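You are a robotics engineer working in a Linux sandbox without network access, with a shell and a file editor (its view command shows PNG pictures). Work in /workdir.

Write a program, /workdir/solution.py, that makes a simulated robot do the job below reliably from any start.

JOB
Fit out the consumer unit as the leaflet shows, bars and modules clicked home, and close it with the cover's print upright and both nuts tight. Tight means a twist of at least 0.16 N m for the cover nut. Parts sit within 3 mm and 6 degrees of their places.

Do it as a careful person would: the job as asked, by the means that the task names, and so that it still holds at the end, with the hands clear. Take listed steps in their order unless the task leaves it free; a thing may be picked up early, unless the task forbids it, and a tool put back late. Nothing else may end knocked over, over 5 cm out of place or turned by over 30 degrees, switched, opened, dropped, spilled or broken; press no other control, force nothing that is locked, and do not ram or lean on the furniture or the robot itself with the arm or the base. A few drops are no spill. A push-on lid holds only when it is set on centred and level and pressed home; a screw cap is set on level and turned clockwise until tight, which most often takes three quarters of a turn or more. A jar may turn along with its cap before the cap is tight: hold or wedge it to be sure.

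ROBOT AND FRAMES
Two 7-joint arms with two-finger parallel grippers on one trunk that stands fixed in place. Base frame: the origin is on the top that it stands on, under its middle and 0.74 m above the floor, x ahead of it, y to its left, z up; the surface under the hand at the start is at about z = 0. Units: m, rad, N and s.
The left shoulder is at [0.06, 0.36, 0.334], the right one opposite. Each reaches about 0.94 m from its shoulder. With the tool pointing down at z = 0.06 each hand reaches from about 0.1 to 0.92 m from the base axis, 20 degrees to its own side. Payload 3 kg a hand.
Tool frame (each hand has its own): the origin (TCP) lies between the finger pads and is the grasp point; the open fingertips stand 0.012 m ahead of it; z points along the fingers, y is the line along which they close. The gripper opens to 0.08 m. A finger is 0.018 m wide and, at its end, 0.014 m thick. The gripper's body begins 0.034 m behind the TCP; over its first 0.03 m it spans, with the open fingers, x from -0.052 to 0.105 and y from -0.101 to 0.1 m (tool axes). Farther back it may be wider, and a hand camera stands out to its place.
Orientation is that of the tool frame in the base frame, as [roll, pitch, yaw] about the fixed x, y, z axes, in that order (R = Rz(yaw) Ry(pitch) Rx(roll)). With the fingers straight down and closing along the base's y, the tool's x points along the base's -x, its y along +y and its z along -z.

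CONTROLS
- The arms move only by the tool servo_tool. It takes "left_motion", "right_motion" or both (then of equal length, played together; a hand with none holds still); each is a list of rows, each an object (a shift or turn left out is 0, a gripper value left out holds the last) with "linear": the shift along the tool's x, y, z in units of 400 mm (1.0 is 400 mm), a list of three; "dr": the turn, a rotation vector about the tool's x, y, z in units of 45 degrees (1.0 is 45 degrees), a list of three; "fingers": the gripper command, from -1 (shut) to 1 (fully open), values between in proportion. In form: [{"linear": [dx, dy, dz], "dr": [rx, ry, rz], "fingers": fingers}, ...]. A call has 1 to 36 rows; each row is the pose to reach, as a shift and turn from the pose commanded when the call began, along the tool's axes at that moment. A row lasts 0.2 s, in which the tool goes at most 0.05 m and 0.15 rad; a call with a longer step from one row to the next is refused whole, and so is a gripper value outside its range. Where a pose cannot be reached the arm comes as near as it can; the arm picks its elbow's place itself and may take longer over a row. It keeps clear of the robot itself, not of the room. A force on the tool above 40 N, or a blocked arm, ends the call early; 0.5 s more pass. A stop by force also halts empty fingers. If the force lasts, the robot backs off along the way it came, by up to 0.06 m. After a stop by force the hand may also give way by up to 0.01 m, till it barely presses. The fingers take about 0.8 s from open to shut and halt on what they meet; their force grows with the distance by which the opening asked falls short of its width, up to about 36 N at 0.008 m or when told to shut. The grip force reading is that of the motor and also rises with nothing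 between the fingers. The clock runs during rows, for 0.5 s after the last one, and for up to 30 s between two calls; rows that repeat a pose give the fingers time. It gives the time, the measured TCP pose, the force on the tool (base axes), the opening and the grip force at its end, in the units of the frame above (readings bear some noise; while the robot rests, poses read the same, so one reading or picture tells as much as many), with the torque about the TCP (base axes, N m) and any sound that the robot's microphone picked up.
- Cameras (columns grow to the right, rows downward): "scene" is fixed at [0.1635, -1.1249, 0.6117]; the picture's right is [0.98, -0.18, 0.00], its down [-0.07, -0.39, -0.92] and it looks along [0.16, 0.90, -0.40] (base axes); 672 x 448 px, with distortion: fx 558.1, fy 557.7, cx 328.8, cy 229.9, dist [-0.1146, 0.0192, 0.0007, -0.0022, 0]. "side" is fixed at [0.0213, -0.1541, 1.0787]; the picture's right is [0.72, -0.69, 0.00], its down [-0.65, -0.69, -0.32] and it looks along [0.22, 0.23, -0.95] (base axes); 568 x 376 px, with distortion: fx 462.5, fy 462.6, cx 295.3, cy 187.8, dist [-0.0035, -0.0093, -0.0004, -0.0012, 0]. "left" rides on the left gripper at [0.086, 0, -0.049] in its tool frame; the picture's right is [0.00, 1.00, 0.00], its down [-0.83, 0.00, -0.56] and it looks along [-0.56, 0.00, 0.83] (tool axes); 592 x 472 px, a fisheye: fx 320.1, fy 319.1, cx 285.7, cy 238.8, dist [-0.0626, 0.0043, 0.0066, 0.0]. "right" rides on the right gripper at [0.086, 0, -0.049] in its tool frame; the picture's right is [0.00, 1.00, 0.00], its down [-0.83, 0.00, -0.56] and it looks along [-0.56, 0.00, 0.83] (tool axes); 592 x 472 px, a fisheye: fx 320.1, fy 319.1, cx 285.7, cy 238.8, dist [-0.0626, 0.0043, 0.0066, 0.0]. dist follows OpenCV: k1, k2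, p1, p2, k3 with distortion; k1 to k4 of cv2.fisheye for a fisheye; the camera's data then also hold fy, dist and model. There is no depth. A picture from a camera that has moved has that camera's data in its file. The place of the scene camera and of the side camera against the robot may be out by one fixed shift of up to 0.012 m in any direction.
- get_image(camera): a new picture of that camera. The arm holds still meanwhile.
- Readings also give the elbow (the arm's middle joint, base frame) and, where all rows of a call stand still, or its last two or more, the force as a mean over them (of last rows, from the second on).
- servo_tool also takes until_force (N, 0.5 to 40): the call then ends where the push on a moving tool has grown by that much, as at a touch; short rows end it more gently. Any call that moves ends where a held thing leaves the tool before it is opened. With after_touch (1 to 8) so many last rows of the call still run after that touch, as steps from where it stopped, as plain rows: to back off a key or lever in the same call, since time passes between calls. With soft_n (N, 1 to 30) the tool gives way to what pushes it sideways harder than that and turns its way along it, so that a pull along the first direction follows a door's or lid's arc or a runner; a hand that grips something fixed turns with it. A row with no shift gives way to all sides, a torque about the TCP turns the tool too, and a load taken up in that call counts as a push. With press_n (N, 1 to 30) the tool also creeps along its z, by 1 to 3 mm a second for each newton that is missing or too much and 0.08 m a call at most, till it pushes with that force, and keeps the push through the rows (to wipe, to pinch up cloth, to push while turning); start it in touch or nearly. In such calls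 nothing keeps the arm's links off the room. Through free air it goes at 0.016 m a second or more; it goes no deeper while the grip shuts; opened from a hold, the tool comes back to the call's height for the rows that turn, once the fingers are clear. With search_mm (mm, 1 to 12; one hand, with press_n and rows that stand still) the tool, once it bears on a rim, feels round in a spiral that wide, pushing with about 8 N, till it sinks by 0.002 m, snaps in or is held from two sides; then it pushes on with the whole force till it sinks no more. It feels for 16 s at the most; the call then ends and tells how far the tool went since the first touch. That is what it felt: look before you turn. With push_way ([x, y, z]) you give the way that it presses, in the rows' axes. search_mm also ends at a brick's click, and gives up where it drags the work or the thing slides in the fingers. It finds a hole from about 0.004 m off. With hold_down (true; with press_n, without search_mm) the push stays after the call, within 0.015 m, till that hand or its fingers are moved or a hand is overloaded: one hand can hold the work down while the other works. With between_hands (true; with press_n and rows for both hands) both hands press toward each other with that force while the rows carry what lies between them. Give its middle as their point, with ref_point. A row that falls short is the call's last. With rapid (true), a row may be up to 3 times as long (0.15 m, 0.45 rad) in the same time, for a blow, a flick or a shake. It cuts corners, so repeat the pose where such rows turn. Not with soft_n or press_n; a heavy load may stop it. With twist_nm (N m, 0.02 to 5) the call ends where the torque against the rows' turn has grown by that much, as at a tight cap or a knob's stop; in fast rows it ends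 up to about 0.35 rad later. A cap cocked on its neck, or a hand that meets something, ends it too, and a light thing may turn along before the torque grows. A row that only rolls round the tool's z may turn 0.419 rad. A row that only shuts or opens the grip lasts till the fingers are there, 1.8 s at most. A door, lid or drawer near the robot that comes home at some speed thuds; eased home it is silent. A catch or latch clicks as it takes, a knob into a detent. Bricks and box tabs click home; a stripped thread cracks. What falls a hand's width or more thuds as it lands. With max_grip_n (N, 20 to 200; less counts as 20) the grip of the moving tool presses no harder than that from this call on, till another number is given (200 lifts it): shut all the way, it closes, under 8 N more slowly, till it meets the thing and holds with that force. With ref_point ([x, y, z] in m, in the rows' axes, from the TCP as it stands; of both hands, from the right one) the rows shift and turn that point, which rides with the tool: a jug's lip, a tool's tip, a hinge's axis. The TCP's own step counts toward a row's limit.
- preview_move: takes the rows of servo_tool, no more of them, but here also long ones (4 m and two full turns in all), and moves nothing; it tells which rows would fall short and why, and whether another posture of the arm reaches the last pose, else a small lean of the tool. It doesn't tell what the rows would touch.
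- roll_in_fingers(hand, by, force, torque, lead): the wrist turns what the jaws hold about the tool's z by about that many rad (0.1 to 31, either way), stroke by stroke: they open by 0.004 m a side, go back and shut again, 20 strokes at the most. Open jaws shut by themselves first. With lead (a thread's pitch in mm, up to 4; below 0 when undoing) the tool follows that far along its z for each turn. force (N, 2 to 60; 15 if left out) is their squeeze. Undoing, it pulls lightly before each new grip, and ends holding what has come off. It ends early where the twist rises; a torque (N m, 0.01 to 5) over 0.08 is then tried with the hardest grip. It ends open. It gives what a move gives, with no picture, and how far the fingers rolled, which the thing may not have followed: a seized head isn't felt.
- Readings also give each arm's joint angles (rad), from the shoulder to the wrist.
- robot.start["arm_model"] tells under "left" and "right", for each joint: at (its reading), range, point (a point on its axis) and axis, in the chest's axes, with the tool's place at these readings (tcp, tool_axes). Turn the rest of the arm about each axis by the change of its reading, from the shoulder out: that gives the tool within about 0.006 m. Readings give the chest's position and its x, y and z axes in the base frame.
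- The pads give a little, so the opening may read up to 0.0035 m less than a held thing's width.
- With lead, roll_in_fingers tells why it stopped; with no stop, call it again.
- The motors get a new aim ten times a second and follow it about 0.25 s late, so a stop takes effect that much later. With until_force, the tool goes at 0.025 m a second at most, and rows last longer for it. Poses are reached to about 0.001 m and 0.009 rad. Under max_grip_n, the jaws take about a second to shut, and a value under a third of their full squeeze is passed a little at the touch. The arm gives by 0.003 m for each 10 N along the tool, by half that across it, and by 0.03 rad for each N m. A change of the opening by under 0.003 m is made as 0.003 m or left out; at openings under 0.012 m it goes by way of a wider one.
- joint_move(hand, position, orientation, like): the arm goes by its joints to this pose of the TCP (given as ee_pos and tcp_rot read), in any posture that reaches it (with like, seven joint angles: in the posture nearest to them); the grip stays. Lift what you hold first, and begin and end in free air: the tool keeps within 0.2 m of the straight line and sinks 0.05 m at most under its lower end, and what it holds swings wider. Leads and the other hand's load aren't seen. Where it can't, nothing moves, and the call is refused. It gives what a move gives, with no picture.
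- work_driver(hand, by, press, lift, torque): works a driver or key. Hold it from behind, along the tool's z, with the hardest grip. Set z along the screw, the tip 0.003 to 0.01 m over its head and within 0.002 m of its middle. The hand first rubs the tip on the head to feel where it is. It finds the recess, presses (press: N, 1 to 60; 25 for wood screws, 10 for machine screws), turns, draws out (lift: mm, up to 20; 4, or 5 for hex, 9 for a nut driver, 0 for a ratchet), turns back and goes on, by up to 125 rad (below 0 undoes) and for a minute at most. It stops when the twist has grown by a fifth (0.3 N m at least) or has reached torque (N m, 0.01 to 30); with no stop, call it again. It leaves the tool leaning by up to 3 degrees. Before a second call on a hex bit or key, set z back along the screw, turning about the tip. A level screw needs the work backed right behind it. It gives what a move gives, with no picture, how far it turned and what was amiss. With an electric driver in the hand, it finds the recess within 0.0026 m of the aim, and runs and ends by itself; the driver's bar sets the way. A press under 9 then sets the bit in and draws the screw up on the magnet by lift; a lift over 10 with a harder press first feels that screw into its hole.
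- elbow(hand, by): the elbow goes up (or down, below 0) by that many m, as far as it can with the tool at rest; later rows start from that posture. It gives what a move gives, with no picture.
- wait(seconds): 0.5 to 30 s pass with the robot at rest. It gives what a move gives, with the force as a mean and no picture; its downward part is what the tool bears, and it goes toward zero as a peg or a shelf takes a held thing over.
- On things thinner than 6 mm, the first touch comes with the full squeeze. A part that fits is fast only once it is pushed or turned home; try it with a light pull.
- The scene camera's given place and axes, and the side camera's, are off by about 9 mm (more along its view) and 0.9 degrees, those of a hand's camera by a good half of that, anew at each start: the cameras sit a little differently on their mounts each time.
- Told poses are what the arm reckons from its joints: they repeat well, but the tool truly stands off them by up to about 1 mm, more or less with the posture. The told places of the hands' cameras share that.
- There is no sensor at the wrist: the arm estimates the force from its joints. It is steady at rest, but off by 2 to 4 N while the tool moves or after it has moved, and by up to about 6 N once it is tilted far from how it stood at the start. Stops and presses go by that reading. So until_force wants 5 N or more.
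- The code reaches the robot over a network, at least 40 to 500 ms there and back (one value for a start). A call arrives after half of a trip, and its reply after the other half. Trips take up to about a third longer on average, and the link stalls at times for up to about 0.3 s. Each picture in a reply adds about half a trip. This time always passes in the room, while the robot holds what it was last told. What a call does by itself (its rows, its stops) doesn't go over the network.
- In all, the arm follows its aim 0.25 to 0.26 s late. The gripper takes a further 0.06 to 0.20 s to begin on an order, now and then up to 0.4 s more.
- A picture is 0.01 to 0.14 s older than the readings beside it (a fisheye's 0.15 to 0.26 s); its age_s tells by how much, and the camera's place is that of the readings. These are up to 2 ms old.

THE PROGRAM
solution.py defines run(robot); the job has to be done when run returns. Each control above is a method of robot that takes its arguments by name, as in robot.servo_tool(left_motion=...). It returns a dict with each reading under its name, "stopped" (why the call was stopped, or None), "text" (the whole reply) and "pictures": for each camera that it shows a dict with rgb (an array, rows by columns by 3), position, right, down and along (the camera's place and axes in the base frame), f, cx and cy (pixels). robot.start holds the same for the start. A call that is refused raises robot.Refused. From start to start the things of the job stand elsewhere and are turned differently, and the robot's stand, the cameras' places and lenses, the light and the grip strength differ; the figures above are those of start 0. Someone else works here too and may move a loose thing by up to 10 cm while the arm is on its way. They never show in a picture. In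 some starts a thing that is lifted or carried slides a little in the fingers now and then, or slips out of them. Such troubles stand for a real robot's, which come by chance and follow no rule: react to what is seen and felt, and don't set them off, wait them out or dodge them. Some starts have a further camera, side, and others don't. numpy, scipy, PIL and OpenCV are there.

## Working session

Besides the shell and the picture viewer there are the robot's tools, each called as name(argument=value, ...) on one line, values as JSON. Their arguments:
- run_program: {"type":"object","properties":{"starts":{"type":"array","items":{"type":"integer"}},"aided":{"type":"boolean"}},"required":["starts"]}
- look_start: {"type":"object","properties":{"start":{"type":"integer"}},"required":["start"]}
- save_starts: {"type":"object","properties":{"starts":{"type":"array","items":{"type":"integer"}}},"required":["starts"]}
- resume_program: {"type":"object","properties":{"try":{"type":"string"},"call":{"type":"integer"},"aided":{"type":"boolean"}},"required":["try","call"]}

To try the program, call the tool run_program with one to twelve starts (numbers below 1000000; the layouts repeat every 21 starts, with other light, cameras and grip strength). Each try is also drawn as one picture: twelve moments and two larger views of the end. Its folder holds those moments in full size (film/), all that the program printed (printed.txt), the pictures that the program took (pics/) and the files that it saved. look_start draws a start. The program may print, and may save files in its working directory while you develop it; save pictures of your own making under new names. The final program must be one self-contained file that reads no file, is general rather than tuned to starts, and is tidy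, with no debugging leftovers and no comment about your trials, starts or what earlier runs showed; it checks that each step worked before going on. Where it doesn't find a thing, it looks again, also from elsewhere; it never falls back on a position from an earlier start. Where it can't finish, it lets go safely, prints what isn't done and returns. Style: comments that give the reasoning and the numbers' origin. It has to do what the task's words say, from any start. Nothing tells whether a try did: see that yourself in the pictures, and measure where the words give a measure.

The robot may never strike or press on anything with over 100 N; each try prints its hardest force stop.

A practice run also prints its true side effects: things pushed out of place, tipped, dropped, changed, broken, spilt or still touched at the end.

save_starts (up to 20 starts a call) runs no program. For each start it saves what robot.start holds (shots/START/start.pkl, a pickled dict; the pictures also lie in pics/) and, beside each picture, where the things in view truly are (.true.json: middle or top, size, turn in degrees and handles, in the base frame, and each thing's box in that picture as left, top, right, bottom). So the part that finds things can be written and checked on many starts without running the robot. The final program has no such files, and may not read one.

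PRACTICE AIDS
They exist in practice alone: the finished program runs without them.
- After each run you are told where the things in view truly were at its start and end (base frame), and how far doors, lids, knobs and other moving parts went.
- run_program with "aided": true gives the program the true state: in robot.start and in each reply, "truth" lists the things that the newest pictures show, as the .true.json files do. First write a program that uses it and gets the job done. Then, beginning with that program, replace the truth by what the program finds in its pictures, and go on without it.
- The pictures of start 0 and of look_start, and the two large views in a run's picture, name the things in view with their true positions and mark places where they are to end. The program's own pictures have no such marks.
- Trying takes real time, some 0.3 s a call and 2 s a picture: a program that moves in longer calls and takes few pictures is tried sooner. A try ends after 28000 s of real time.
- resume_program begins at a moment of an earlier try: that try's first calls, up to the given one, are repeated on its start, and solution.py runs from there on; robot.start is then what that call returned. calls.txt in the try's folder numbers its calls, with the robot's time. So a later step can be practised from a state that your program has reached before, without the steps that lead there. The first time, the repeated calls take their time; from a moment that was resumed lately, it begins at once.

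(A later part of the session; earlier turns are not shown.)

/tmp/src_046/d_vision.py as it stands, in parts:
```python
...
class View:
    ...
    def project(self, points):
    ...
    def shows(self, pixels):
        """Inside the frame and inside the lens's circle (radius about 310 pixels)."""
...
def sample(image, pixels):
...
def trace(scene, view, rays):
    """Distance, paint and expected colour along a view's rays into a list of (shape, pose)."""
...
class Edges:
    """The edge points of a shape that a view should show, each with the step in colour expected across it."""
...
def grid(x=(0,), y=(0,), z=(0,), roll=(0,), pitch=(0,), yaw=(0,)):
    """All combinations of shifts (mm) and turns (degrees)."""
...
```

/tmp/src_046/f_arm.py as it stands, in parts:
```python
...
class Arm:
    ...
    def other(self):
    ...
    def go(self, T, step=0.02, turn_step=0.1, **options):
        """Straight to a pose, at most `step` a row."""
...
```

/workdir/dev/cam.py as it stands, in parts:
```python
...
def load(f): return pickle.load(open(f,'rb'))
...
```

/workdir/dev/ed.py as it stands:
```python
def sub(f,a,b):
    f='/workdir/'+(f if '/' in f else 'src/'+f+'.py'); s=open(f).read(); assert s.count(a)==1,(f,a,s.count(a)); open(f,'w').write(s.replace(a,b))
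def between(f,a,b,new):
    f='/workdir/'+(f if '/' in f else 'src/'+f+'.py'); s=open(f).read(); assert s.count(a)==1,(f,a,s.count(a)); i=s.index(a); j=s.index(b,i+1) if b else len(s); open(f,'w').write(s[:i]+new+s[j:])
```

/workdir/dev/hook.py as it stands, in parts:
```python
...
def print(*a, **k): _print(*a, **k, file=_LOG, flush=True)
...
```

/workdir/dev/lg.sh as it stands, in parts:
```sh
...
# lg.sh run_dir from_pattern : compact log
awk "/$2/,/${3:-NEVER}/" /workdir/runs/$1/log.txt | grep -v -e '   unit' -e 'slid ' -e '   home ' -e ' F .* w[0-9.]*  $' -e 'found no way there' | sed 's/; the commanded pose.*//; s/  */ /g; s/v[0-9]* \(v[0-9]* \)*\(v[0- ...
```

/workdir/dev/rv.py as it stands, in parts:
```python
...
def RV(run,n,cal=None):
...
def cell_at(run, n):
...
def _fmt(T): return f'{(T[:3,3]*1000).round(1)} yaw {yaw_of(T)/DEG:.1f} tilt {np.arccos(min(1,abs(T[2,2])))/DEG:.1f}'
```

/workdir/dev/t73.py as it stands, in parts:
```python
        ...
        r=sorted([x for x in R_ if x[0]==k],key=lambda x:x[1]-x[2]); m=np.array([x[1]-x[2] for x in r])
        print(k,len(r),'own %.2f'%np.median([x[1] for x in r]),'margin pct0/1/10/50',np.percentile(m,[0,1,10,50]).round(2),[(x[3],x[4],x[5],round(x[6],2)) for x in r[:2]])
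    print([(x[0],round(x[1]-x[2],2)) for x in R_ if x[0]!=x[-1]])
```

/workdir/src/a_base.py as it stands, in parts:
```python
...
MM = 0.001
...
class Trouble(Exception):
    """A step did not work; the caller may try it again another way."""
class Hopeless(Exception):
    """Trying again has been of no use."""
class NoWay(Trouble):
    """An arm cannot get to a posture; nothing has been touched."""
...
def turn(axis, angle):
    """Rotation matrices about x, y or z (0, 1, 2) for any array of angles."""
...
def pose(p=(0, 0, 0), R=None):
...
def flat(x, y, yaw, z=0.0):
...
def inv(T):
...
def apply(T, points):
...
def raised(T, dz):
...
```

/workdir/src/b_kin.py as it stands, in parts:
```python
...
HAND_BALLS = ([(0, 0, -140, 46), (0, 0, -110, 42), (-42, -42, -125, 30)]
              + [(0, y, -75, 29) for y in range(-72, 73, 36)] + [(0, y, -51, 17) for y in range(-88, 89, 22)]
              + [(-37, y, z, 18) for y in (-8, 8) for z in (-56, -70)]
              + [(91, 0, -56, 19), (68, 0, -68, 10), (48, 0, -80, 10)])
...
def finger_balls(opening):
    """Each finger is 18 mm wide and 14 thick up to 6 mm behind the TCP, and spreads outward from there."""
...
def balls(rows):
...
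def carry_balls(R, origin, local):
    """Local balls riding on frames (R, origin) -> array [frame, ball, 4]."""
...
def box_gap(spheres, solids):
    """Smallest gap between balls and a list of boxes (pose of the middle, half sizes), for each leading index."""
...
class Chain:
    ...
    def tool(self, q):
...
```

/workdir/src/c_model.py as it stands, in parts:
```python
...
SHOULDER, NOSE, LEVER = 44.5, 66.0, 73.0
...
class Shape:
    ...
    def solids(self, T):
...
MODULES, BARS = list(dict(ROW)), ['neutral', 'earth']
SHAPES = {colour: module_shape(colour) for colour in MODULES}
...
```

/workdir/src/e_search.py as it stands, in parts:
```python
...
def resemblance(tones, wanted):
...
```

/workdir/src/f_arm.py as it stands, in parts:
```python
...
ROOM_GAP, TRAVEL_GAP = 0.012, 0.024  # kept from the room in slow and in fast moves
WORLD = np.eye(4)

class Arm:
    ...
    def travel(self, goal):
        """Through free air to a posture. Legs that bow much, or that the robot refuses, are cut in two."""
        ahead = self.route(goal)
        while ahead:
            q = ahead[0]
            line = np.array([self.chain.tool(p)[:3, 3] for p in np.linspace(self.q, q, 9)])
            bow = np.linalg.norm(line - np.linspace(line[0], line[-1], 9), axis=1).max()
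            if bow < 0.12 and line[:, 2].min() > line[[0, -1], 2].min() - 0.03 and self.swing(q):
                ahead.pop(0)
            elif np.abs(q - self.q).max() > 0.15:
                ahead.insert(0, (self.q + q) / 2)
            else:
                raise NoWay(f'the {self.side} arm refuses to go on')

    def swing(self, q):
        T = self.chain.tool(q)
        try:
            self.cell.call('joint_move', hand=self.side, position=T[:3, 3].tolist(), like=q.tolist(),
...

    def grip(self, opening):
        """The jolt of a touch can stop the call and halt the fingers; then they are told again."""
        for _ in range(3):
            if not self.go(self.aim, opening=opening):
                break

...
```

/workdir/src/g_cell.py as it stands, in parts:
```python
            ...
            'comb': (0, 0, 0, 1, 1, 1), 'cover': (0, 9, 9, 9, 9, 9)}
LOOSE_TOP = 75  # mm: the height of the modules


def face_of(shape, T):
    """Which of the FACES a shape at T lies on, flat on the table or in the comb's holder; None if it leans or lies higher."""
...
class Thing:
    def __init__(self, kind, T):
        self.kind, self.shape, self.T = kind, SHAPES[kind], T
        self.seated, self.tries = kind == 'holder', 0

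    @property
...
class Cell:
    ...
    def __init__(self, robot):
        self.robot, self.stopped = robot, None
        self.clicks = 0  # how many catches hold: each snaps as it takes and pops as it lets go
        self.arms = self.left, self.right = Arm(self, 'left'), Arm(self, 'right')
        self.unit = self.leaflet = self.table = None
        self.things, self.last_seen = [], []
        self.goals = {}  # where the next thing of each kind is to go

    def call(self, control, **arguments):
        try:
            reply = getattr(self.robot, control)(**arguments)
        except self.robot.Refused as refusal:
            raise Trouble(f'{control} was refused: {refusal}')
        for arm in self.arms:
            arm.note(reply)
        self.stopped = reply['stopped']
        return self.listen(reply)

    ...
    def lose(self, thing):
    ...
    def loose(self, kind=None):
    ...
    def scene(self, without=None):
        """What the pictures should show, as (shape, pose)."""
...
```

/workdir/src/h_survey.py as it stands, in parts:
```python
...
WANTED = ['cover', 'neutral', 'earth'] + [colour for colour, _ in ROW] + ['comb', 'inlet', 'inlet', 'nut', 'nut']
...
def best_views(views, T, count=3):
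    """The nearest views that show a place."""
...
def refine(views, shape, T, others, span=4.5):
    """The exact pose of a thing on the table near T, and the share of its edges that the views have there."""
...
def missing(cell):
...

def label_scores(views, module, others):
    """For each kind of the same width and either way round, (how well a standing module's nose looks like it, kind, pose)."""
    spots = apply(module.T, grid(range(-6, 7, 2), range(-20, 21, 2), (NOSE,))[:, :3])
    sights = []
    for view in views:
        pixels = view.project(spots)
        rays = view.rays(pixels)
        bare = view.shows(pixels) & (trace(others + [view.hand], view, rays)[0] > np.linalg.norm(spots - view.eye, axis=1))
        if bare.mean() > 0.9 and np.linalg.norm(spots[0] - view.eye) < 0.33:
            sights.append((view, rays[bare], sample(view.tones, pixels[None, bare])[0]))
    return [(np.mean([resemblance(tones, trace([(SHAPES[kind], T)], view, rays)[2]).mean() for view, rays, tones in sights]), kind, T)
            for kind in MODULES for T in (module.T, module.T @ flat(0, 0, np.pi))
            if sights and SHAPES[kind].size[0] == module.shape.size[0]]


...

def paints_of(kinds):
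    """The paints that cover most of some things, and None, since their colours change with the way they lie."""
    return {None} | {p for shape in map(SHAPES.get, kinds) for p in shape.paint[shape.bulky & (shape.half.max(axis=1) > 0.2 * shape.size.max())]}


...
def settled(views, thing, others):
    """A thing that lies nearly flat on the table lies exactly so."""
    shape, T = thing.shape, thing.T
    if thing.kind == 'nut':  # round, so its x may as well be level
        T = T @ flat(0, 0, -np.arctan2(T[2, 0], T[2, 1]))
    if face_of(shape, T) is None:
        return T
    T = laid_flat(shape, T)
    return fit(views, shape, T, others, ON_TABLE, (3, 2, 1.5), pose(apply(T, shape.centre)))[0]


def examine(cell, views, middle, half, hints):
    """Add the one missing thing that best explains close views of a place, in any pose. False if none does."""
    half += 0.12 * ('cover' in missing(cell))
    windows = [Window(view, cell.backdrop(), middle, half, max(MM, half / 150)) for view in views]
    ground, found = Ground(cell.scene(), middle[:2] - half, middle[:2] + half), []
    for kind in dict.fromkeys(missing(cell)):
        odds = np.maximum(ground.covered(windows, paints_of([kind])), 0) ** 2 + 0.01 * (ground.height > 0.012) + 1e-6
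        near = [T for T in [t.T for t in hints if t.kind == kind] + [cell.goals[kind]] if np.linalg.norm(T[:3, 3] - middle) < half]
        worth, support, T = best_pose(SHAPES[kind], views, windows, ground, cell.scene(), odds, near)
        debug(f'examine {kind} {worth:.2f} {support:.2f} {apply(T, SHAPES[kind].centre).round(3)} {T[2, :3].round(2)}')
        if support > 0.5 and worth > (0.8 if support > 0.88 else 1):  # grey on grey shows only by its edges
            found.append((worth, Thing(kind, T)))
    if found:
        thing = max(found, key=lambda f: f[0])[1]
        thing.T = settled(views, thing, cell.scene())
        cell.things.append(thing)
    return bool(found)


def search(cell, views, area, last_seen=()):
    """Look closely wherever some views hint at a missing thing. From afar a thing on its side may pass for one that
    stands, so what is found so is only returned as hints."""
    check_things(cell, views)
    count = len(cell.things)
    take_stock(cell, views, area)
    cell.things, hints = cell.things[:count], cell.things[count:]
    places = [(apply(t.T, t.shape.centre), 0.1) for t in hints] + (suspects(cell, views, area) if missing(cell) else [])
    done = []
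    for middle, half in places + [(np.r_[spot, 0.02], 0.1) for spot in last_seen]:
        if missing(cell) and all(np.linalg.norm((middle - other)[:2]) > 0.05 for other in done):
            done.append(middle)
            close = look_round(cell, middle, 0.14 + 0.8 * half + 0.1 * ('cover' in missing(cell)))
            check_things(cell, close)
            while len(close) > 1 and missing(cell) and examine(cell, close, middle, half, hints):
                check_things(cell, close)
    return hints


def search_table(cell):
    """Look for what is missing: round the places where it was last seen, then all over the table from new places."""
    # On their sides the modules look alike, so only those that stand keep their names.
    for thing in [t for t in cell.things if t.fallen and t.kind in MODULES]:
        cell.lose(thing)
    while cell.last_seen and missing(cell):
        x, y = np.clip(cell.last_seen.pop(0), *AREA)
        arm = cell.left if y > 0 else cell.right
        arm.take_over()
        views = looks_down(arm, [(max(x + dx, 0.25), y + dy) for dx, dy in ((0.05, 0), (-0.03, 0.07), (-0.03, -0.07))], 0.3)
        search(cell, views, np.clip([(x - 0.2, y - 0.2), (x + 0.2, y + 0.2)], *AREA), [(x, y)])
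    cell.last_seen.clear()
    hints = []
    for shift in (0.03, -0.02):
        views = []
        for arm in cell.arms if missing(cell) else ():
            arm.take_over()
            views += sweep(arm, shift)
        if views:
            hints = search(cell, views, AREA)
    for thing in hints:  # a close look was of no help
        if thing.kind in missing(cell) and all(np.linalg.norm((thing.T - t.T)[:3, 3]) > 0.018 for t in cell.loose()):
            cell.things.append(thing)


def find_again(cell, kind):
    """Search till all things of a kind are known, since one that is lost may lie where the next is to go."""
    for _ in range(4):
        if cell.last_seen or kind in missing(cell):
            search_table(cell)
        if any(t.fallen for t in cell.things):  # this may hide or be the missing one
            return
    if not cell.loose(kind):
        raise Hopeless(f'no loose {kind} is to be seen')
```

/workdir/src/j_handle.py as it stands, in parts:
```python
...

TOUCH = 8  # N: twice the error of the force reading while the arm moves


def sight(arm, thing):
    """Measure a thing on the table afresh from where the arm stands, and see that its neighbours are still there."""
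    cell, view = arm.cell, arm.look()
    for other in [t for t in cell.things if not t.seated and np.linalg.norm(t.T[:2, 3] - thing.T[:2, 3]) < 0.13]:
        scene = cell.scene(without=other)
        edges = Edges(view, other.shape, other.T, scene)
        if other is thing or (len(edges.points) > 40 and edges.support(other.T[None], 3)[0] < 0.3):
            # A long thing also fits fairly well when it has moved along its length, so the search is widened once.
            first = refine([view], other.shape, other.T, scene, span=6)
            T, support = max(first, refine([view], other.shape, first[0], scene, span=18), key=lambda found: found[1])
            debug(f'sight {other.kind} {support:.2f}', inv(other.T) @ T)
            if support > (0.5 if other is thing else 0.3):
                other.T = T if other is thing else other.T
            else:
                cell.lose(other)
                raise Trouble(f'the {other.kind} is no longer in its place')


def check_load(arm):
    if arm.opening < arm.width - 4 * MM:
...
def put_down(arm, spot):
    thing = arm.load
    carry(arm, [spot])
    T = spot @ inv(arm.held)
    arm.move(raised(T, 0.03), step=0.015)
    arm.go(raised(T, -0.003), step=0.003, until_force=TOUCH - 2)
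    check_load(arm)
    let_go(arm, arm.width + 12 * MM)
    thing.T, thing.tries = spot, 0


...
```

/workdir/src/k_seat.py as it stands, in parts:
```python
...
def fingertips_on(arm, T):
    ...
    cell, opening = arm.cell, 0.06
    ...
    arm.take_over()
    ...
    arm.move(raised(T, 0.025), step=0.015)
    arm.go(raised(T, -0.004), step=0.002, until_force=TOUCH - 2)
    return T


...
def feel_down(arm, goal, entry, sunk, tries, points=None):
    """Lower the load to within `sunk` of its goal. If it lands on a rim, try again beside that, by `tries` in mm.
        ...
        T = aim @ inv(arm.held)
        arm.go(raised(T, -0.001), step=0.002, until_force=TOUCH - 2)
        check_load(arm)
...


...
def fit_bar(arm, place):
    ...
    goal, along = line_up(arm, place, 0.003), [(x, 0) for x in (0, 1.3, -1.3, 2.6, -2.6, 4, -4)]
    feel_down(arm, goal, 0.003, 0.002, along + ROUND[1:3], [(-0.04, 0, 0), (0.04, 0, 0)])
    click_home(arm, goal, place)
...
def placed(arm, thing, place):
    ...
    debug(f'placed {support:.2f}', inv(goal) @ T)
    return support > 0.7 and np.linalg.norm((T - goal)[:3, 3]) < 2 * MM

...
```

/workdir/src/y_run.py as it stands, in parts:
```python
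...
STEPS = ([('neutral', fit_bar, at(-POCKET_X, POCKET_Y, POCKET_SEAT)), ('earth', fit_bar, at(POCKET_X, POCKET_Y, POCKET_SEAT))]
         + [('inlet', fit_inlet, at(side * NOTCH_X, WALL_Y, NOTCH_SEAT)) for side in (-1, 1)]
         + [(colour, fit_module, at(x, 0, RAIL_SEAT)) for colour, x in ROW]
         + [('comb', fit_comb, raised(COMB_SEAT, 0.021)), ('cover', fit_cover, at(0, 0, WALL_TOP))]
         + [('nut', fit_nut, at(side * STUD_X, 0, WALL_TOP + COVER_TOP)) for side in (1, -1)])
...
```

```bash
cd /workdir; export OMP_NUM_THREADS=1 OPENBLAS_NUM_THREADS=1; cat > /tmp/e.py <<'E'
exec(open('/workdir/dev/ed.py').read())
sub('h_survey','''for view, rays, tones in sights]), kind, T)
''','''for view, rays, tones in sights])
             - {'blank': 0.2, 'black': 0.05}.get(kind, 0), kind, T)
''')
E
python3 /tmp/e.py; sed -i 's/round(x\[6\],2)/float(round(x[6],2))/; s/round(x\[1\]-x\[2\],2)/"%.2f"%(x[1]-x[2])/' dev/t73.py; timeout 550 python3 dev/t73.py;  f(){ sed -n "$2p" runs/$1/log.txt | grep -v -e '   home' -e 'servo.*touch' -e '   unit' | sed 's/  */ /g; s/; the commanded pose.*//' | cut -c1-130; echo; }; f 048_start28 92,104; f 048_start29 48,60; f 048_start38 20,77
```

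```text
red 56 own 0.54 margin pct0/1/10/50 [0.07 0.08 0.14 0.2 ] [('yellow', 0, '044_start13/v039', 0.12), ('yellow', 0, '045_start15/v224', 0.19)]
yellow 120 own 0.57 margin pct0/1/10/50 [0.06 0.1  0.16 0.22] [('red', 0, '045_start15/v119', 0.17), ('red', 0, '043_start11/v143', 0.28)]
purple 56 own 0.58 margin pct0/1/10/50 [0.05 0.06 0.13 0.22] [('black', 0, '044_start12/v073', 0.3), ('black', 0, '045_start15/v209', 0.3)]
blue 195 own 0.53 margin pct0/1/10/50 [0.04 0.05 0.08 0.18] [('purple', 0, '045_start15/v105', 0.32), ('purple', 0, '045_start15/v138', 0.27)]
black 138 own 0.68 margin pct0/1/10/50 [0.07 0.09 0.17 0.22] [('black', 1, '045_start16/v137', 0.24), ('black', 1, '047_start34/v042', 0.17)]
green 276 own 0.51 margin pct0/1/10/50 [0.04 0.05 0.08 0.18] [('blue', 0, '047_start33/v047', 0.28), ('blue', 0, '045_start15/v105', 0.31)]
orange 191 own 0.49 margin pct0/1/10/50 [0.09 0.14 0.19 0.25] [('blank', 1, '048_start40/v064', 0.28), ('purple', 0, '036_start4/v049', 0.15)]
blank 144 own 0.77 margin pct0/1/10/50 [0.13 0.16 0.3  0.35] [('black', 0, '047_start34/v059', 0.23), ('black', 0, '042_start9/v166', 0.23)]
[('green', '0.05'), ('blank', '0.35'), ('blank', '0.30'), ('blank', '0.37'), ('blank', '0.41'), ('green', '0.05'), ('blank', '0.37'), ('green', '0.05'), ('blank', '0.35')]
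 touch 0 0 -0.5 -0.3 -0.3 2 2 4
 placed 0.58 0.3 -0.1 0.1 0 1 0
inlet: the inlet is not down in its place
 v39 v40 v41 suspects 0.10 [0.36 0.05 0.04] 0.33 [ 0.27 -0.01 0.02] 0.06 [0.45 0.11 0.02] 
 v42 v43 v44 v45 v46 examine inlet 1.62 0.92 [ 0.272 -0.01 0.033] [-0.01 0.01 1. ] 
 turn inlet left cost 8 w 0.014 [271.7 -10.4 35.9] yaw 90.3 tilt 0.9 -> [200. 150. 14.6] yaw 90.1 tilt 0.0 
 v47 sight inlet 0.95 0.2 0.1 0.0 -0 0 3

STEP 2 inlet
 choice left cost 13 q [ 1.3 0.1 -0. 2.5 -0. 0.5 -0.7] [206.9 -84.3 24. ] yaw 66.6 tilt 0.0 
 v30 sight inlet 0.80 0.8 -0.0 -0.0 0 -0 -27
inlet: the fingers did not close on the inlet as they should
 v31 v32 v33 suspects 0.10 [ 0.36 -0.05 0.04] 0.45 [ 0.15 -0.14 0.01] 
 v34 v35 v36 v37 v38 examine inlet 1.52 0.90 [ 0.149 -0.137 0.012] [ 0. -0.02 -1. ] 
 turn inlet right cost 148 w 0.014 [ 161.6 -116.3 21.1] yaw -120.6 tilt 45.0 -> [200. 147.5 43.2] yaw -90.1 tilt 30.0 
 v39 sight inlet 1.00 -1.1 -0.4 -0.0 -0 0 25
inlet: the fingers did not close on the inlet as they should
 v40 v41 v42 suspects 0.10 [ 0.36 -0.05 0.04] 0.46 [ 0.15 -0.14 0.01] 
 v43 v44 v45 v46 v47 examine inlet 1.54 0.90 [ 0.15 -0.137 0.012] [-0.03 0.01 1. ] 
 shift inlet right cost 38 [180.3 30. 25.8] yaw -167.2 tilt 15.0 [200. 150. -0.9] yaw -90.1 tilt 0.0 

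== checkpoint 0 after call 103 clock 205 cpu 78
STEP 1 earth
 v25 sight earth 0.99 -1.2 0.6 0.0 -0 -0 29
 tow left [181.9 427.5 36.9] yaw -145.3 tilt 45.0 -> [247.6 366.6 36.9] yaw -130.3 tilt 45.0 
 choice right cost 60 q [ 0.6 1. 0.7 1.5 -0.1 0.7 1.9] [223.3 384.6 19.4] yaw 139.5 tilt 30.0 
 v26 sight earth 1.00 -0.1 -1.2 0.0 -0 0 -9
 v27 held earth 1.00 -0.1 0.1 -0.0 -0 -0 0
 slid earth 1.00 -0.4 0.1 0.5 -0 -12 1
 v28 held earth 1.00 -0.0 0.3 0.0 -0 -0 1
 slid earth 1.00 0.1 0.3 -0.1 -0 -8 0
 touch 0 0 0.1 -0.0 2.6 3 -4 -3
 touch 1.3 0 -0.4 0.1 4.8 3 -6 -3
 touch -1.3 0 0.9 -0.0 2.6 2 -7 7
 touch 2.6 0 -1.9 -0.4 3.5 -5 8 -3
 touch -2.6 0 2.8 0.2 3.8 5 -4 -3
 touch 4 0 -4.2 -0.2 2.9 -4 1 3
 touch -4 0 4.5 -0.3 2.9 3 2 -2
 touch 0 0.8 0.1 -0.6 3.1 5 6 -2
 touch 0 -0.8 0.0 0.4 2.9 -1 7 -1
earth: the earth does not go in
```

```bash
cd /workdir; sed -n 30,160p runs/048_start38/log.txt | grep -e 'servo' | awk '{printf "%s/%s/%s F%s,%s,%s; ", $4,$5,$6,$8,$9,$10}'; echo; sed -n 137,160p runs/048_start38/log.txt | grep -e choice -e ' touch [-0-9]' -e pressed| cut -c1-130; python3 - <<'E'
exec(open('/workdir/dev/rv.py').read())
d=load('runs/048_start38/v028.pkl'); print(d['q'],_fmt(d['tool']),_fmt(d['tool']@d['load'][1]@pose(SHAPES['earth'].centre)),[t['centre'] for t in d['truth'] if 'earth' in t['name']],_fmt(d['unit']))
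c=cell_at('runs/048_start38',28); T=raised(d['tool'],-0.005); B=balls(HAND_BALLS+finger_balls(0.0135)); P=carry_balls(T[None,:3,:3],T[None,:3,3],B)[0]
g=np.array([box_gap(p[None],c.solids(without=c.loose('earth')[0])) for p in P]); k=np.argsort(g)[:3]; print(B[k]*1000,g[k]*1000)
cv2.imwrite('view/a.png',cv2.imread('runs/048_start38/v028.png'))
import collections
D=collections.defaultdict(list)
for f in glob.glob('runs/03[6-9]*/log.txt')+glob.glob('runs/04*/log.txt'):
    for l in open(f):
        if l.startswith('STEP'): k=l.split()[2]
        if ' placed ' in l: D[k].append(float(l.split(' placed ')[1].split()[0]))
for k in D: print(k,len(D[k]),sorted(D[k])[:6])
E
```

```text
422.1/40.1/47.5 F1,0,-1; 422.0/39.6/49.7 F1,-1,0; 422.1/40.9/47.5 F1,-1,0; 422.3/38.4/48.4 F2,1,1; 421.9/42.8/48.7 F2,0,-1; 422.1/35.9/47.8 F1,0,0; 422.4/44.7/47.8 F1,0,0; 422.7/40.3/48.0 F2,1,3; 421.6/40.3/47.8 F2,0,1; 422.0/40.3/47.9 F1,0,2; 421.8/40.2/48.0 F3,2,-2; 421.9/41.3/49.3 F1,-1,-1; 421.6/37.5/47.8 F1,1,-1; 421.5/43.0/49.1 F1,0,0; 422.0/36.4/48.7 F2,0,-1; 422.1/44.6/49.3 F2,0,0; 422.4/40.3/47.0 F2,-1,0; 421.6/40.3/48.9 F4,0,-1; 175.1/200.3/20.5 F0,2,2; 422.3/39.9/42.9 F0,1,1; 422.4/39.9/42.7 F-1,0,9; 422.4/39.9/42.6 F-1,-1,13; 421.9/39.6/41.8 F-2,-4,16; 
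   choice right cost 20 q [ 1.1  0.4  0.3  2.1 -0.2  0.6 -1.1] [175.  200.   16.5] yaw -30.2 tilt 0.0 
   touch 0 0 -0.3 0.3 1.1 -1 2 2
   pressed True 0.0 -0.1 -0.0 1 3 2
   choice right cost 13 q [ 1.2  0.2  0.1  2.4 -0.1  0.5 -0. ] [197.1 116.8  24. ] yaw -103.6 tilt 0.0 
[ 1.005  0.639 -0.089  1.894 -0.284  1.056 -0.449] [422.7  39.8  52.8] yaw -90.1 tilt 29.8 [422.6  39.8  44.1] yaw 89.7 tilt 0.3 [[0.422, 0.039, 0.043]] [360.3  99.4   0. ] yaw -90.2 tilt 0.0
[[ -2.5  -13.75  -2.     7.5 ]
 [  2.5  -13.75   5.5    7.  ]
 [ -2.5  -13.75   5.5    7.  ]] [3.6651 3.7026 3.7057]
inlet 44 [0.58, 0.71, 0.85, 0.9, 0.92, 0.93]
cover 20 [0.72, 0.82, 0.83, 0.84, 0.85, 0.86]
nut 39 [0.72, 0.75, 0.76, 0.78, 0.78, 0.79]
```

View /workdir/view/a.png

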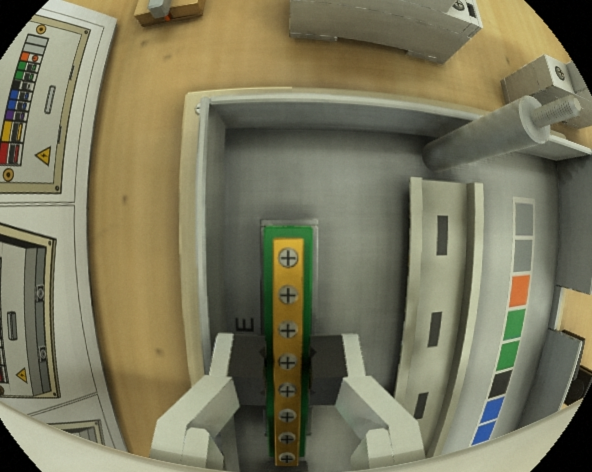

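```bash
cd /workdir; export OMP_NUM_THREADS=1 OPENBLAS_NUM_THREADS=1; cat > /tmp/e.py <<'E'
exec(open('/workdir/dev/ed.py').read())
between('h_survey','def label_scores(','def paints_of(','''def lookalikes(kind):
    """The modules that differ from one only by their noses."""
    return [other for other in MODULES if kind in MODULES and SHAPES[other].size[0] == SHAPES[kind].size[0]]


def identify(cell, views, module):
    """Tell the kind and the way round of a standing module by the colours on its nose. True if it was mistaken."""
    spots, sights = apply(module.T, grid(range(-6, 7, 2), range(-20, 21, 2), (NOSE,))[:, :3]), []
    for view in views if module.kind in MODULES and module.T[2, 2] > 0.9 else ():
        pixels, distances = view.project(spots), np.linalg.norm(spots - view.eye, axis=1)
        rays = view.rays(pixels)
        bare = view.shows(pixels) & (trace(cell.scene(without=module) + [view.hand], view, rays)[0] > distances)
        if bare.mean() > 0.9 and distances[0] < 0.33:
            sights.append((view, rays[bare], sample(view.tones, pixels[None, bare])[0]))

    def score(guess):
        kind, T = guess
        like = [resemblance(tones, trace([(SHAPES[kind], T)], view, rays)[2]).mean() for view, rays, tones in sights]
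        return np.mean(like) - {'blank': 0.2, 'black': 0.05}.get(kind, 0)  # blur makes every colour greyer

    if not sights:
        return False
    best = max(itertools.product(lookalikes(module.kind), (module.T, module.T @ flat(0, 0, np.pi))), key=score)
    mistaken = score(best) > score((module.kind, module.T)) + 0.02
    if mistaken:
        debug(f'identify {module.kind} {score((module.kind, module.T)):.2f} as {best[0]} {score(best):.2f}')
        module.kind, module.T = best
        share_names(cell)
    return mistaken


def share_names(cell):
    """On their sides the modules look alike, so a fallen one gives up its name to one that stands."""
    for thing in [t for t in cell.things if t.fallen]:
        free = [kind for kind in lookalikes(thing.kind) if kind in missing(cell)]
        if free and sum(t.kind == thing.kind for t in cell.things) > WANTED.count(thing.kind):
            thing.kind = free[0]


def check_things(cell, views, but=None):
    """Forget those loose things that the views should show and do not."""
    for thing in [t for t in cell.loose() if t is not but]:
        near, others = best_views(views, thing.T), cell.scene(without=thing)
        edges = [e for e in (Edges(view, thing.shape, thing.T, others) for view in near) if len(e.points) > 15]
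        if len(edges) > 1 and max(e.support(thing.T[None])[0] for e in edges) < 0.7:
            T, support = refine(near, thing.shape, thing.T, others)
            debug(f'check {thing.kind} {support:.2f}', inv(thing.T) @ T)
            if support > (0.4 if thing.kind == 'nut' or thing.fallen else 0.6):  # brass stands out little from the wood
                thing.T = T
                identify(cell, near, thing)
            elif np.linalg.norm(near[0].eye[:2] - thing.T[:2, 3]) < 0.25:
                cell.things.remove(thing)


''')
sub('h_survey','''    for kind in dict.fromkeys(missing(cell)):
        odds''','''    for kind in dict.fromkeys(missing(cell) + [t.kind for t in cell.things if t.fallen and set(lookalikes(t.kind)) & set(missing(cell))]):
        odds''')
sub('h_survey','''        cell.things.append(thing)
    return bool(found)''','''        cell.things.append(thing)
        identify(cell, views, thing)
        share_names(cell)
    return bool(found)''')
sub('h_survey','''            while len(close) > 1 and missing(cell) and examine(cell, close, middle, half, hints):
                check_things(cell, close)
''','''            for _ in range(5):
                if len(close) < 2 or not missing(cell) or not examine(cell, close, middle, half, hints):
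                    break
                check_things(cell, close, but=cell.things[-1])
''')
sub('h_survey','''    # On their sides the modules look alike, so only those that stand keep their names.
    for thing in [t for t in cell.things if t.fallen and t.kind in MODULES]:
        cell.lose(thing)
''','')
sub('h_survey','''    if face_of(shape, T) is None:
        return T
''','''    if thing.kind == 'inlet' and T[2, 2] < 0:  # its top and its underside are alike
        T = T @ pose(shape.centre, turn(0, np.pi)) @ pose(-shape.centre)
    if face_of(shape, T) is None:
        return T
''')
sub('h_survey','''    for _ in range(4):
        if cell.last_seen or kind in missing(cell):''','''    for _ in range(4):
        if cell.clock > PATIENCE:
            raise Hopeless('the job has taken far too long')
        if cell.last_seen or kind in missing(cell):''')
sub('g_cell','''        self.kind, self.shape, self.T = kind, SHAPES[kind], T
        self.seated, self.tries = kind == 'holder', 0
''','''        self.kind, self.T = kind, T
        self.seated, self.tries = kind == 'holder', 0

    @property
    def shape(self):
        return SHAPES[self.kind]
''')
sub('g_cell','''self.robot, self.stopped = robot, None''','''self.robot, self.stopped, self.clock = robot, None, 0.0''')
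sub('g_cell','''        self.stopped = reply['stopped']''','''        self.stopped, self.clock = reply['stopped'], reply['clock']''')
sub('g_cell','''LOOSE_TOP = 75  # mm: the height of the modules
''','''LOOSE_TOP = 75  # mm: the height of the modules
PATIENCE = 8000  # s: four times what the job takes
''')
sub('j_handle','''TOUCH = 8  # N: twice the error of the force reading while the arm moves


''','')
sub('f_arm','''WORLD = np.eye(4)''','''TOUCH = 8  # N: twice the error of the force reading while the arm moves
WORLD = np.eye(4)''')
sub('f_arm','''    def grip(self''','''    def touch(self, T, step):
        """Gently down toward a pose till something bears. Friction in the joints can feign that, but hardly twice at one height."""
        before = np.inf
        for _ in range(4):
            if not self.go(T, step=step, until_force=TOUCH - 2) or before - self.tool[2, 3] < 0.5 * MM:
                break
            before = self.tool[2, 3]

    def grip(self''')
sub('f_arm','''        while ahead:
            q = ahead[0]''','''        for _ in range(200):
            q = ahead[0]''')
sub('f_arm','''                ahead.insert(0, (self.q + q) / 2)
            else:
                raise NoWay(f'the {self.side} arm refuses to go on')
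''','''                ahead.insert(0, (self.q + q) / 2)
            else:
                break
            if not ahead:
                return
        raise NoWay(f'the {self.side} arm refuses to go on')
''')
sub('j_handle','arm.go(raised(T, -0.003), step=0.003, until_force=TOUCH - 2)','arm.touch(raised(T, -0.003), 0.003)')
sub('k_seat','arm.go(raised(T, -0.004), step=0.002, until_force=TOUCH - 2)','arm.touch(raised(T, -0.004), 0.002)')
sub('k_seat','arm.go(raised(T, -0.001), step=0.002, until_force=TOUCH - 2)','arm.touch(raised(T, -0.001), 0.002)')
sub('k_seat','''    feel_down(arm, goal, 0.003, 0.002, along''','''    sunk = 0.003 if arm.load.tries else 0.002  # where the height leaves a doubt, the click decides
    feel_down(arm, goal, 0.003, sunk, along''')
sub('k_seat','return support > 0.7 and','return support > 0.5 and')
sub('j_handle','''                raise Trouble(f'the {other.kind} is no longer in its place')
''','''                raise Trouble(f'the {other.kind} is no longer in its place')
    if identify(cell, [view], thing):
        raise Trouble('a module is not what it seemed from afar')
''')
E
python3 /tmp/e.py; sed -n 1,8p src/j_handle.py; cat > dev/t70.py <<'E'
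exec(open('/workdir/dev/rv.py').read())
def debug(t,T=None): print(t)
run='runs/048_start38'
c=cell_at(run,75); c.goals={k:c.unit@p for k,_,p in STEPS}; close=[RV(run,n) for n in range(71,76)]
check_things(c,close)
for _ in range(3):
    if not missing(c) or not examine(c,close,np.array([0.3,-0.29,0.01]),0.1,[]): break
    check_things(c,close,but=c.things[-1])
print([(t.kind,t.T[:2,3].round(2),t.fallen) for t in c.things[-2:]],missing(c))
E
python3 dev/t70.py; sed -n 196,222p runs/048_start40/log.txt | grep -v -e '   unit' | sed 's/  */ /g' | cut -c1-110
```

```text
# ---------------------------------------------------------------- taking, carrying and putting down

def sight(arm, thing):
    """Measure a thing on the table afresh from where the arm stands, and see that its neighbours are still there."""
    cell, view = arm.cell, arm.look()
    for other in [t for t in cell.things if not t.seated and np.linalg.norm(t.T[:2, 3] - thing.T[:2, 3]) < 0.13]:
check blank 0.46
examine green 1.56 0.91 [ 0.301 -0.288  0.009] [1. 0. 0.]
examine blank 1.78 0.89 [ 0.301 -0.291  0.009] [ 1.    0.   -0.01]
examine green 0.94 0.64 [ 0.398 -0.308  0.036] [-0.  0.  1.]
examine blank 1.45 0.96 [ 0.398 -0.308  0.033] [-0.  0.  1.]
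[('green', array([ 0.3 , -0.32]), True), ('blank', array([ 0.4 , -0.31]), False)] []
 [1498] servo r 359.6 83.4 81.5 F -2 0 19 w45.0 snap 
 pressed True 0.3 -0.2 -0.1 -1 -7 0
== checkpoint 6 after call 857 clock 1503 cpu 353
STEP 7 blue
 choice left cost 22 q [ 1. 0.3 0.3 2.2 -0.1 0.7 -0.2] [ 190.9 -118.5 59.4] yaw 86.1 tilt 0.0 
 v162 sight blue 0.88 -0.2 0.9 -0.1 0 -0 -9
 v163 held blue 0.98 -0.0 0.3 0.0 -0 -0 0
 slid blue 0.98 -0.4 0.5 0.2 -0 -4 0
 v164 held blue 0.92 0.1 0.1 0.1 -0 -0 0
 slid blue 0.91 0.3 0.1 0.0 -0 -2 0
 [1549] servo l 359.7 62.1 90.1 F 1 0 0 w44.5 touch
 touch 2.5 0 2.9 0.0 8.0 1 0 -3
 [1552] servo l 360.2 62.4 90.0 F 0 -1 3 w44.5 touch
 touch 2.5 0.8 2.6 0.4 7.9 -1 0 -2
 [1555] servo l 359.7 63.0 90.3 F 2 0 1 w44.5 touch
 touch 2.5 -0.8 2.0 -0.1 8.2 -0 0 6
 [1558] servo l 360.2 62.8 90.4 F 0 0 -1 w44.5 touch
 touch 2.5 1.6 2.1 0.4 8.3 -1 2 -2
 [1561] servo l 359.5 62.9 90.1 F 2 1 1 w44.5 touch
 touch 2.5 -1.6 2.0 -0.2 8.0 -0 2 -2
blue: the blue does not go in
 v165 held blue 0.43 0.0 -0.0 -0.0 0 0 0
 slid blue 0.97 0.4 0.2 5.9 0 22 0
 v166 held blue 0.88 0.0 -0.1 0.2 -0 0 0
```

```bash
cd /workdir; ls; ls src dev runs | head -150; wc -l src/*
```

```text
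__pycache__
dev
pics
runs
shots
solution.py
src
start0
view
dev:
ba0.py
ba1.py
cal0.pkl
cam.py
cases.py
dims.py
dr.sh
e1.py
e2.py
e3.py
e4.py
e5.py
ed.py
final.py
final_046.py
hook.py
lay.pkl
leaflet.npy
lg.sh
lib0.py
lib1.py
m1.py
m2.py
m3.py
m4.py
meas.py
mk.sh
rv.py
sheet.py
stock0.pkl
stock1.pkl
stock10.pkl
stock12.pkl
stock17.pkl
stock3.pkl
stock4.pkl
stock5.pkl
stock6.pkl
stock7.pkl
stock8.pkl
stock9.pkl
sum.sh
t10.py
t11.py
t12.py
t13.py
t14.py
t15.py
t16.py
t17.py
t18.py
t2.py
t20.py
t21.py
t22.py
t23.py
t24.py
t25.py
t26.py
t27.py
t28.py
t3.py
t30.py
t31.py
t32.py
t33.py
t34.py
t35.py
t36.py
t37.py
t38.py
t39.py
t4.py
t40.py
t41.py
t42.py
t43.py
t44.py
t45.py
t46.py
t5.py
t50.py
t51.py
t52.py
t53.py
t54.py
t55.py
t56.py
t57.py
t58.py
t59.py
t6.py
t60.py
t61.py
t62.py
t63.py
t64.py
t65.py
t66.py
t7.py
t70.py
t71.py
t72.py
t73.py
t8.py
t9.py
t_kin.py
truth.py
v0.py
vis.py
zoom.py

runs:
003_start0
004_start0
005_start0
006_start0
007_start0
008_start0
009_start0
010_start0
011_start1
011_start10
011_start12
011_start17
011_start2
011_start3
011_start4
011_start5
011_start6
011_start7
011_start8
011_start9
012_start0
013_start0
014_start0
015_start0
016_start0
017_start0
018_start0
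019_start0
020_start0
021_start1
021_start2
022_start2
023_start1
023_start4
024_start1
025_start1
     7 src/_head.txt
    90 src/a_base.py
   138 src/b_kin.py
   189 src/c_model.py
   166 src/d_vision.py
    74 src/e_find.py
   178 src/e_search.py
   195 src/f_arm.py
   117 src/g_cell.py
   349 src/h_survey.py
   206 src/i_grasp.py
    89 src/i_turn.py
   288 src/j_handle.py
   167 src/k_seat.py
   131 src/l_close.py
    78 src/y_run.py
  2462 total
```

```bash
cd /workdir; cat dev/mk.sh dev/final.py dev/sum.sh; cat src/_head.txt src/a_base.py src/y_run.py
```

```text
#!/bin/bash
# mk.sh main.py [checkpoint.pkl]
cd /workdir; cat src/[a-y]_*.py dev/hook.py "$1" > solution.py
if [ -n "$2" ]; then python3 -c "
import sys,base64,zlib,pickle
b=open('$2','rb').read(); print('resume at call',pickle.loads(b)['n'],file=sys.stderr); print('STATE =',repr(base64.b64encode(zlib.compress(b)).decode()))" >> solution.py; fi
python3 -m py_compile solution.py
"""Builds the final solution.py: the sources without the development's debug lines."""
import glob, re, ast, subprocess
head = open('/workdir/src/_head.txt').read()
text = head + ''.join(open(f).read() for f in sorted(glob.glob('/workdir/src/[a-y]_*.py')))
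text = ''.join(l for l in text.splitlines(True) if not re.match(r'\s*debug\(', l))
assert 'debug' not in text and '_fmt' not in text
ast.parse(text)
open('/workdir/solution.py', 'w').write(text)
print(len(text.splitlines()), 'lines; longest', max(map(len, text.splitlines())))
#!/bin/bash
for d in /workdir/runs/$1_*; do echo "== $(basename $d) snaps $(grep -o snap $d/log.txt | wc -l) pops $(grep -o pop $d/log.txt | wc -l)"
grep -n -e '^[a-zA-Z]' -e 'force.: 60' -e leaflet -e 'passed its' -e searched -e 'comb borne' -e '  turn ' -e 'blocked' $d/log.txt | grep -v -e STEP | sed 's/; the commanded pose.*//; s/stopped in row . //; s/the force on the tool passed its//; s/(the readings.*//' | cut -c1-${2:-150}; done
"""Fits out a consumer unit and closes it, with two arms and their hand cameras.

The hand cameras are first calibrated on the unit itself. All parts are then found by matching box models to the
pictures. Each part is measured again before it is taken and while it is held, and goes home by feel; a click, a
depth, a twist or a new picture confirms every step. What slips or has been moved is looked for, stood up and
taken again.
"""
import collections
import contextlib
import functools
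import itertools

import cv2
import numpy as np
from scipy.ndimage import gaussian_filter1d
from scipy.optimize import least_squares
from scipy.spatial.transform import Rotation

MM = 0.001
DEG = np.pi / 180
UP = np.array([0.0, 0.0, 1.0])


class Trouble(Exception):
    """A step did not work; the caller may try it again another way."""


class Hopeless(Exception):
    """Trying again has been of no use."""


class NoWay(Trouble):
    """An arm cannot get to a posture; nothing has been touched."""


# ---------------------------------------------------------------- poses (4 x 4 matrices)

def turn(axis, angle):
    """Rotation matrices about x, y or z (0, 1, 2) for any array of angles."""
    angle = np.asarray(angle, float)
    i, j = (axis + 1) % 3, (axis + 2) % 3
    R = np.zeros(angle.shape + (3, 3))
    R[..., axis, axis] = 1
    R[..., i, i] = R[..., j, j] = np.cos(angle)
    R[..., j, i] = np.sin(angle)
    R[..., i, j] = -R[..., j, i]
    return R


def pose(p=(0, 0, 0), R=None):
    T = np.eye(4)
    T[:3, 3] = p
    if R is not None:
        T[:3, :3] = R
    return T


def flat(x, y, yaw, z=0.0):
    return pose((x, y, z), turn(2, yaw))


def twist(v):
    """The pose for a shift v[:3] and a rotation vector v[3:]."""
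    return pose(v[:3], cv2.Rodrigues(np.array(v[3:6], float))[0])


def untwist(T):
    return np.r_[T[:3, 3], Rotation.from_matrix(T[:3, :3]).as_rotvec()]


def inv(T):
    return pose(-T[:3, :3].T @ T[:3, 3], T[:3, :3].T)


def apply(T, points):
    return np.asarray(points) @ T[:3, :3].T + T[:3, 3]


def moved(T, shift):
    return pose(T[:3, 3] + shift, T[:3, :3])


def raised(T, dz):
    return moved(T, UP * dz)


def yaw_of(T):
    return np.arctan2(T[1, 0], T[0, 0])


def wrap(angle, period=2 * np.pi):
    return (angle + period / 2) % period - period / 2


def downward(yaw, lean=0.0):
    """Tool pointing down with its camera toward `yaw`; a positive lean lifts the camera's side."""
    return turn(2, yaw) @ turn(1, -lean) @ np.diag([1.0, -1.0, -1.0])


# ---------------------------------------------------------------- the job

STEPS = ([('neutral', fit_bar, at(-POCKET_X, POCKET_Y, POCKET_SEAT)), ('earth', fit_bar, at(POCKET_X, POCKET_Y, POCKET_SEAT))]
         + [('inlet', fit_inlet, at(side * NOTCH_X, WALL_Y, NOTCH_SEAT)) for side in (-1, 1)]
         + [(colour, fit_module, at(x, 0, RAIL_SEAT)) for colour, x in ROW]
         + [('comb', fit_comb, raised(COMB_SEAT, 0.021)), ('cover', fit_cover, at(0, 0, WALL_TOP))]
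         + [('nut', fit_nut, at(side * STUD_X, 0, WALL_TOP + COVER_TOP)) for side in (1, -1)])


def recover(cell):
    """After a trouble: note what has slipped away, and get the hands up."""
    for arm in cell.arms:
        cell.call('wait', seconds=0.5)
        arm.aim = arm.tool
        if arm.load is not None and arm.opening < arm.width - 4 * MM:
            arm.load.T = arm.tool
            cell.lose(arm.load)
            arm.load = None
        withdraw(arm)


def do_step(cell, index):
    """One step, with new attempts as long as there is hope. What has twice failed to go in is put down and taken afresh."""
    kind, method, place = STEPS[index]
    cell.goals = {kind: cell.unit @ place for kind, _, place in STEPS + STEPS[:index:-1] + [STEPS[index]]}
    for attempt in range(20):
        try:
            arm = next((arm for arm in cell.arms if arm.load is not None), None)
            if arm and (arm.load.kind != kind or arm.load.tries % (3 if kind == 'comb' else 2) == 0):
                set_aside(arm, cell.goals[arm.load.kind])
                arm = None
            if not arm:
                find_again(cell, kind)
                press_again(cell)
                if attempt % 2 and comb_at_slots(cell):
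                    return press_comb(cell.arms[attempt // 2 % 2], comb_at_slots(cell))
                arm = fetch(cell, kind)
            try:
                return method(arm, place)
            finally:
                if arm.load is not None:
                    arm.load.tries += 1
        except Trouble as trouble:
            print(f'{kind}: {trouble}')
            recover(cell)
    raise Hopeless(f'the {kind} could not be fitted')


def clear_hands(cell):
    """Put down what a hand still holds, on the table if there is room or else gently where it is, and park both."""
    for arm in cell.arms:
        with contextlib.suppress(Trouble):
            recover(cell)
            if arm.load is not None:
                with contextlib.suppress(Trouble):
                    set_aside(arm, None)
            if arm.load is not None:
                arm.go(raised(arm.aim, -arm.aim[2, 3]), step=0.005, until_force=TOUCH)
                let_go(arm, arm.width + 12 * MM)
    for arm in cell.arms:
        with contextlib.suppress(Trouble):
            arm.park()


def run(robot):
    cell, done = Cell(robot), 0
    try:
        survey(cell)
        while done < len(STEPS):
            do_step(cell, done)
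            done += 1
        print('The consumer unit is fitted out and closed, and both nuts are tight.')
    except (Trouble, Hopeless) as trouble:
        print(f'Stopped: {trouble}. Not fitted:', ', '.join(kind for kind, *_ in STEPS[done:]))
    finally:
        clear_hands(cell)
```

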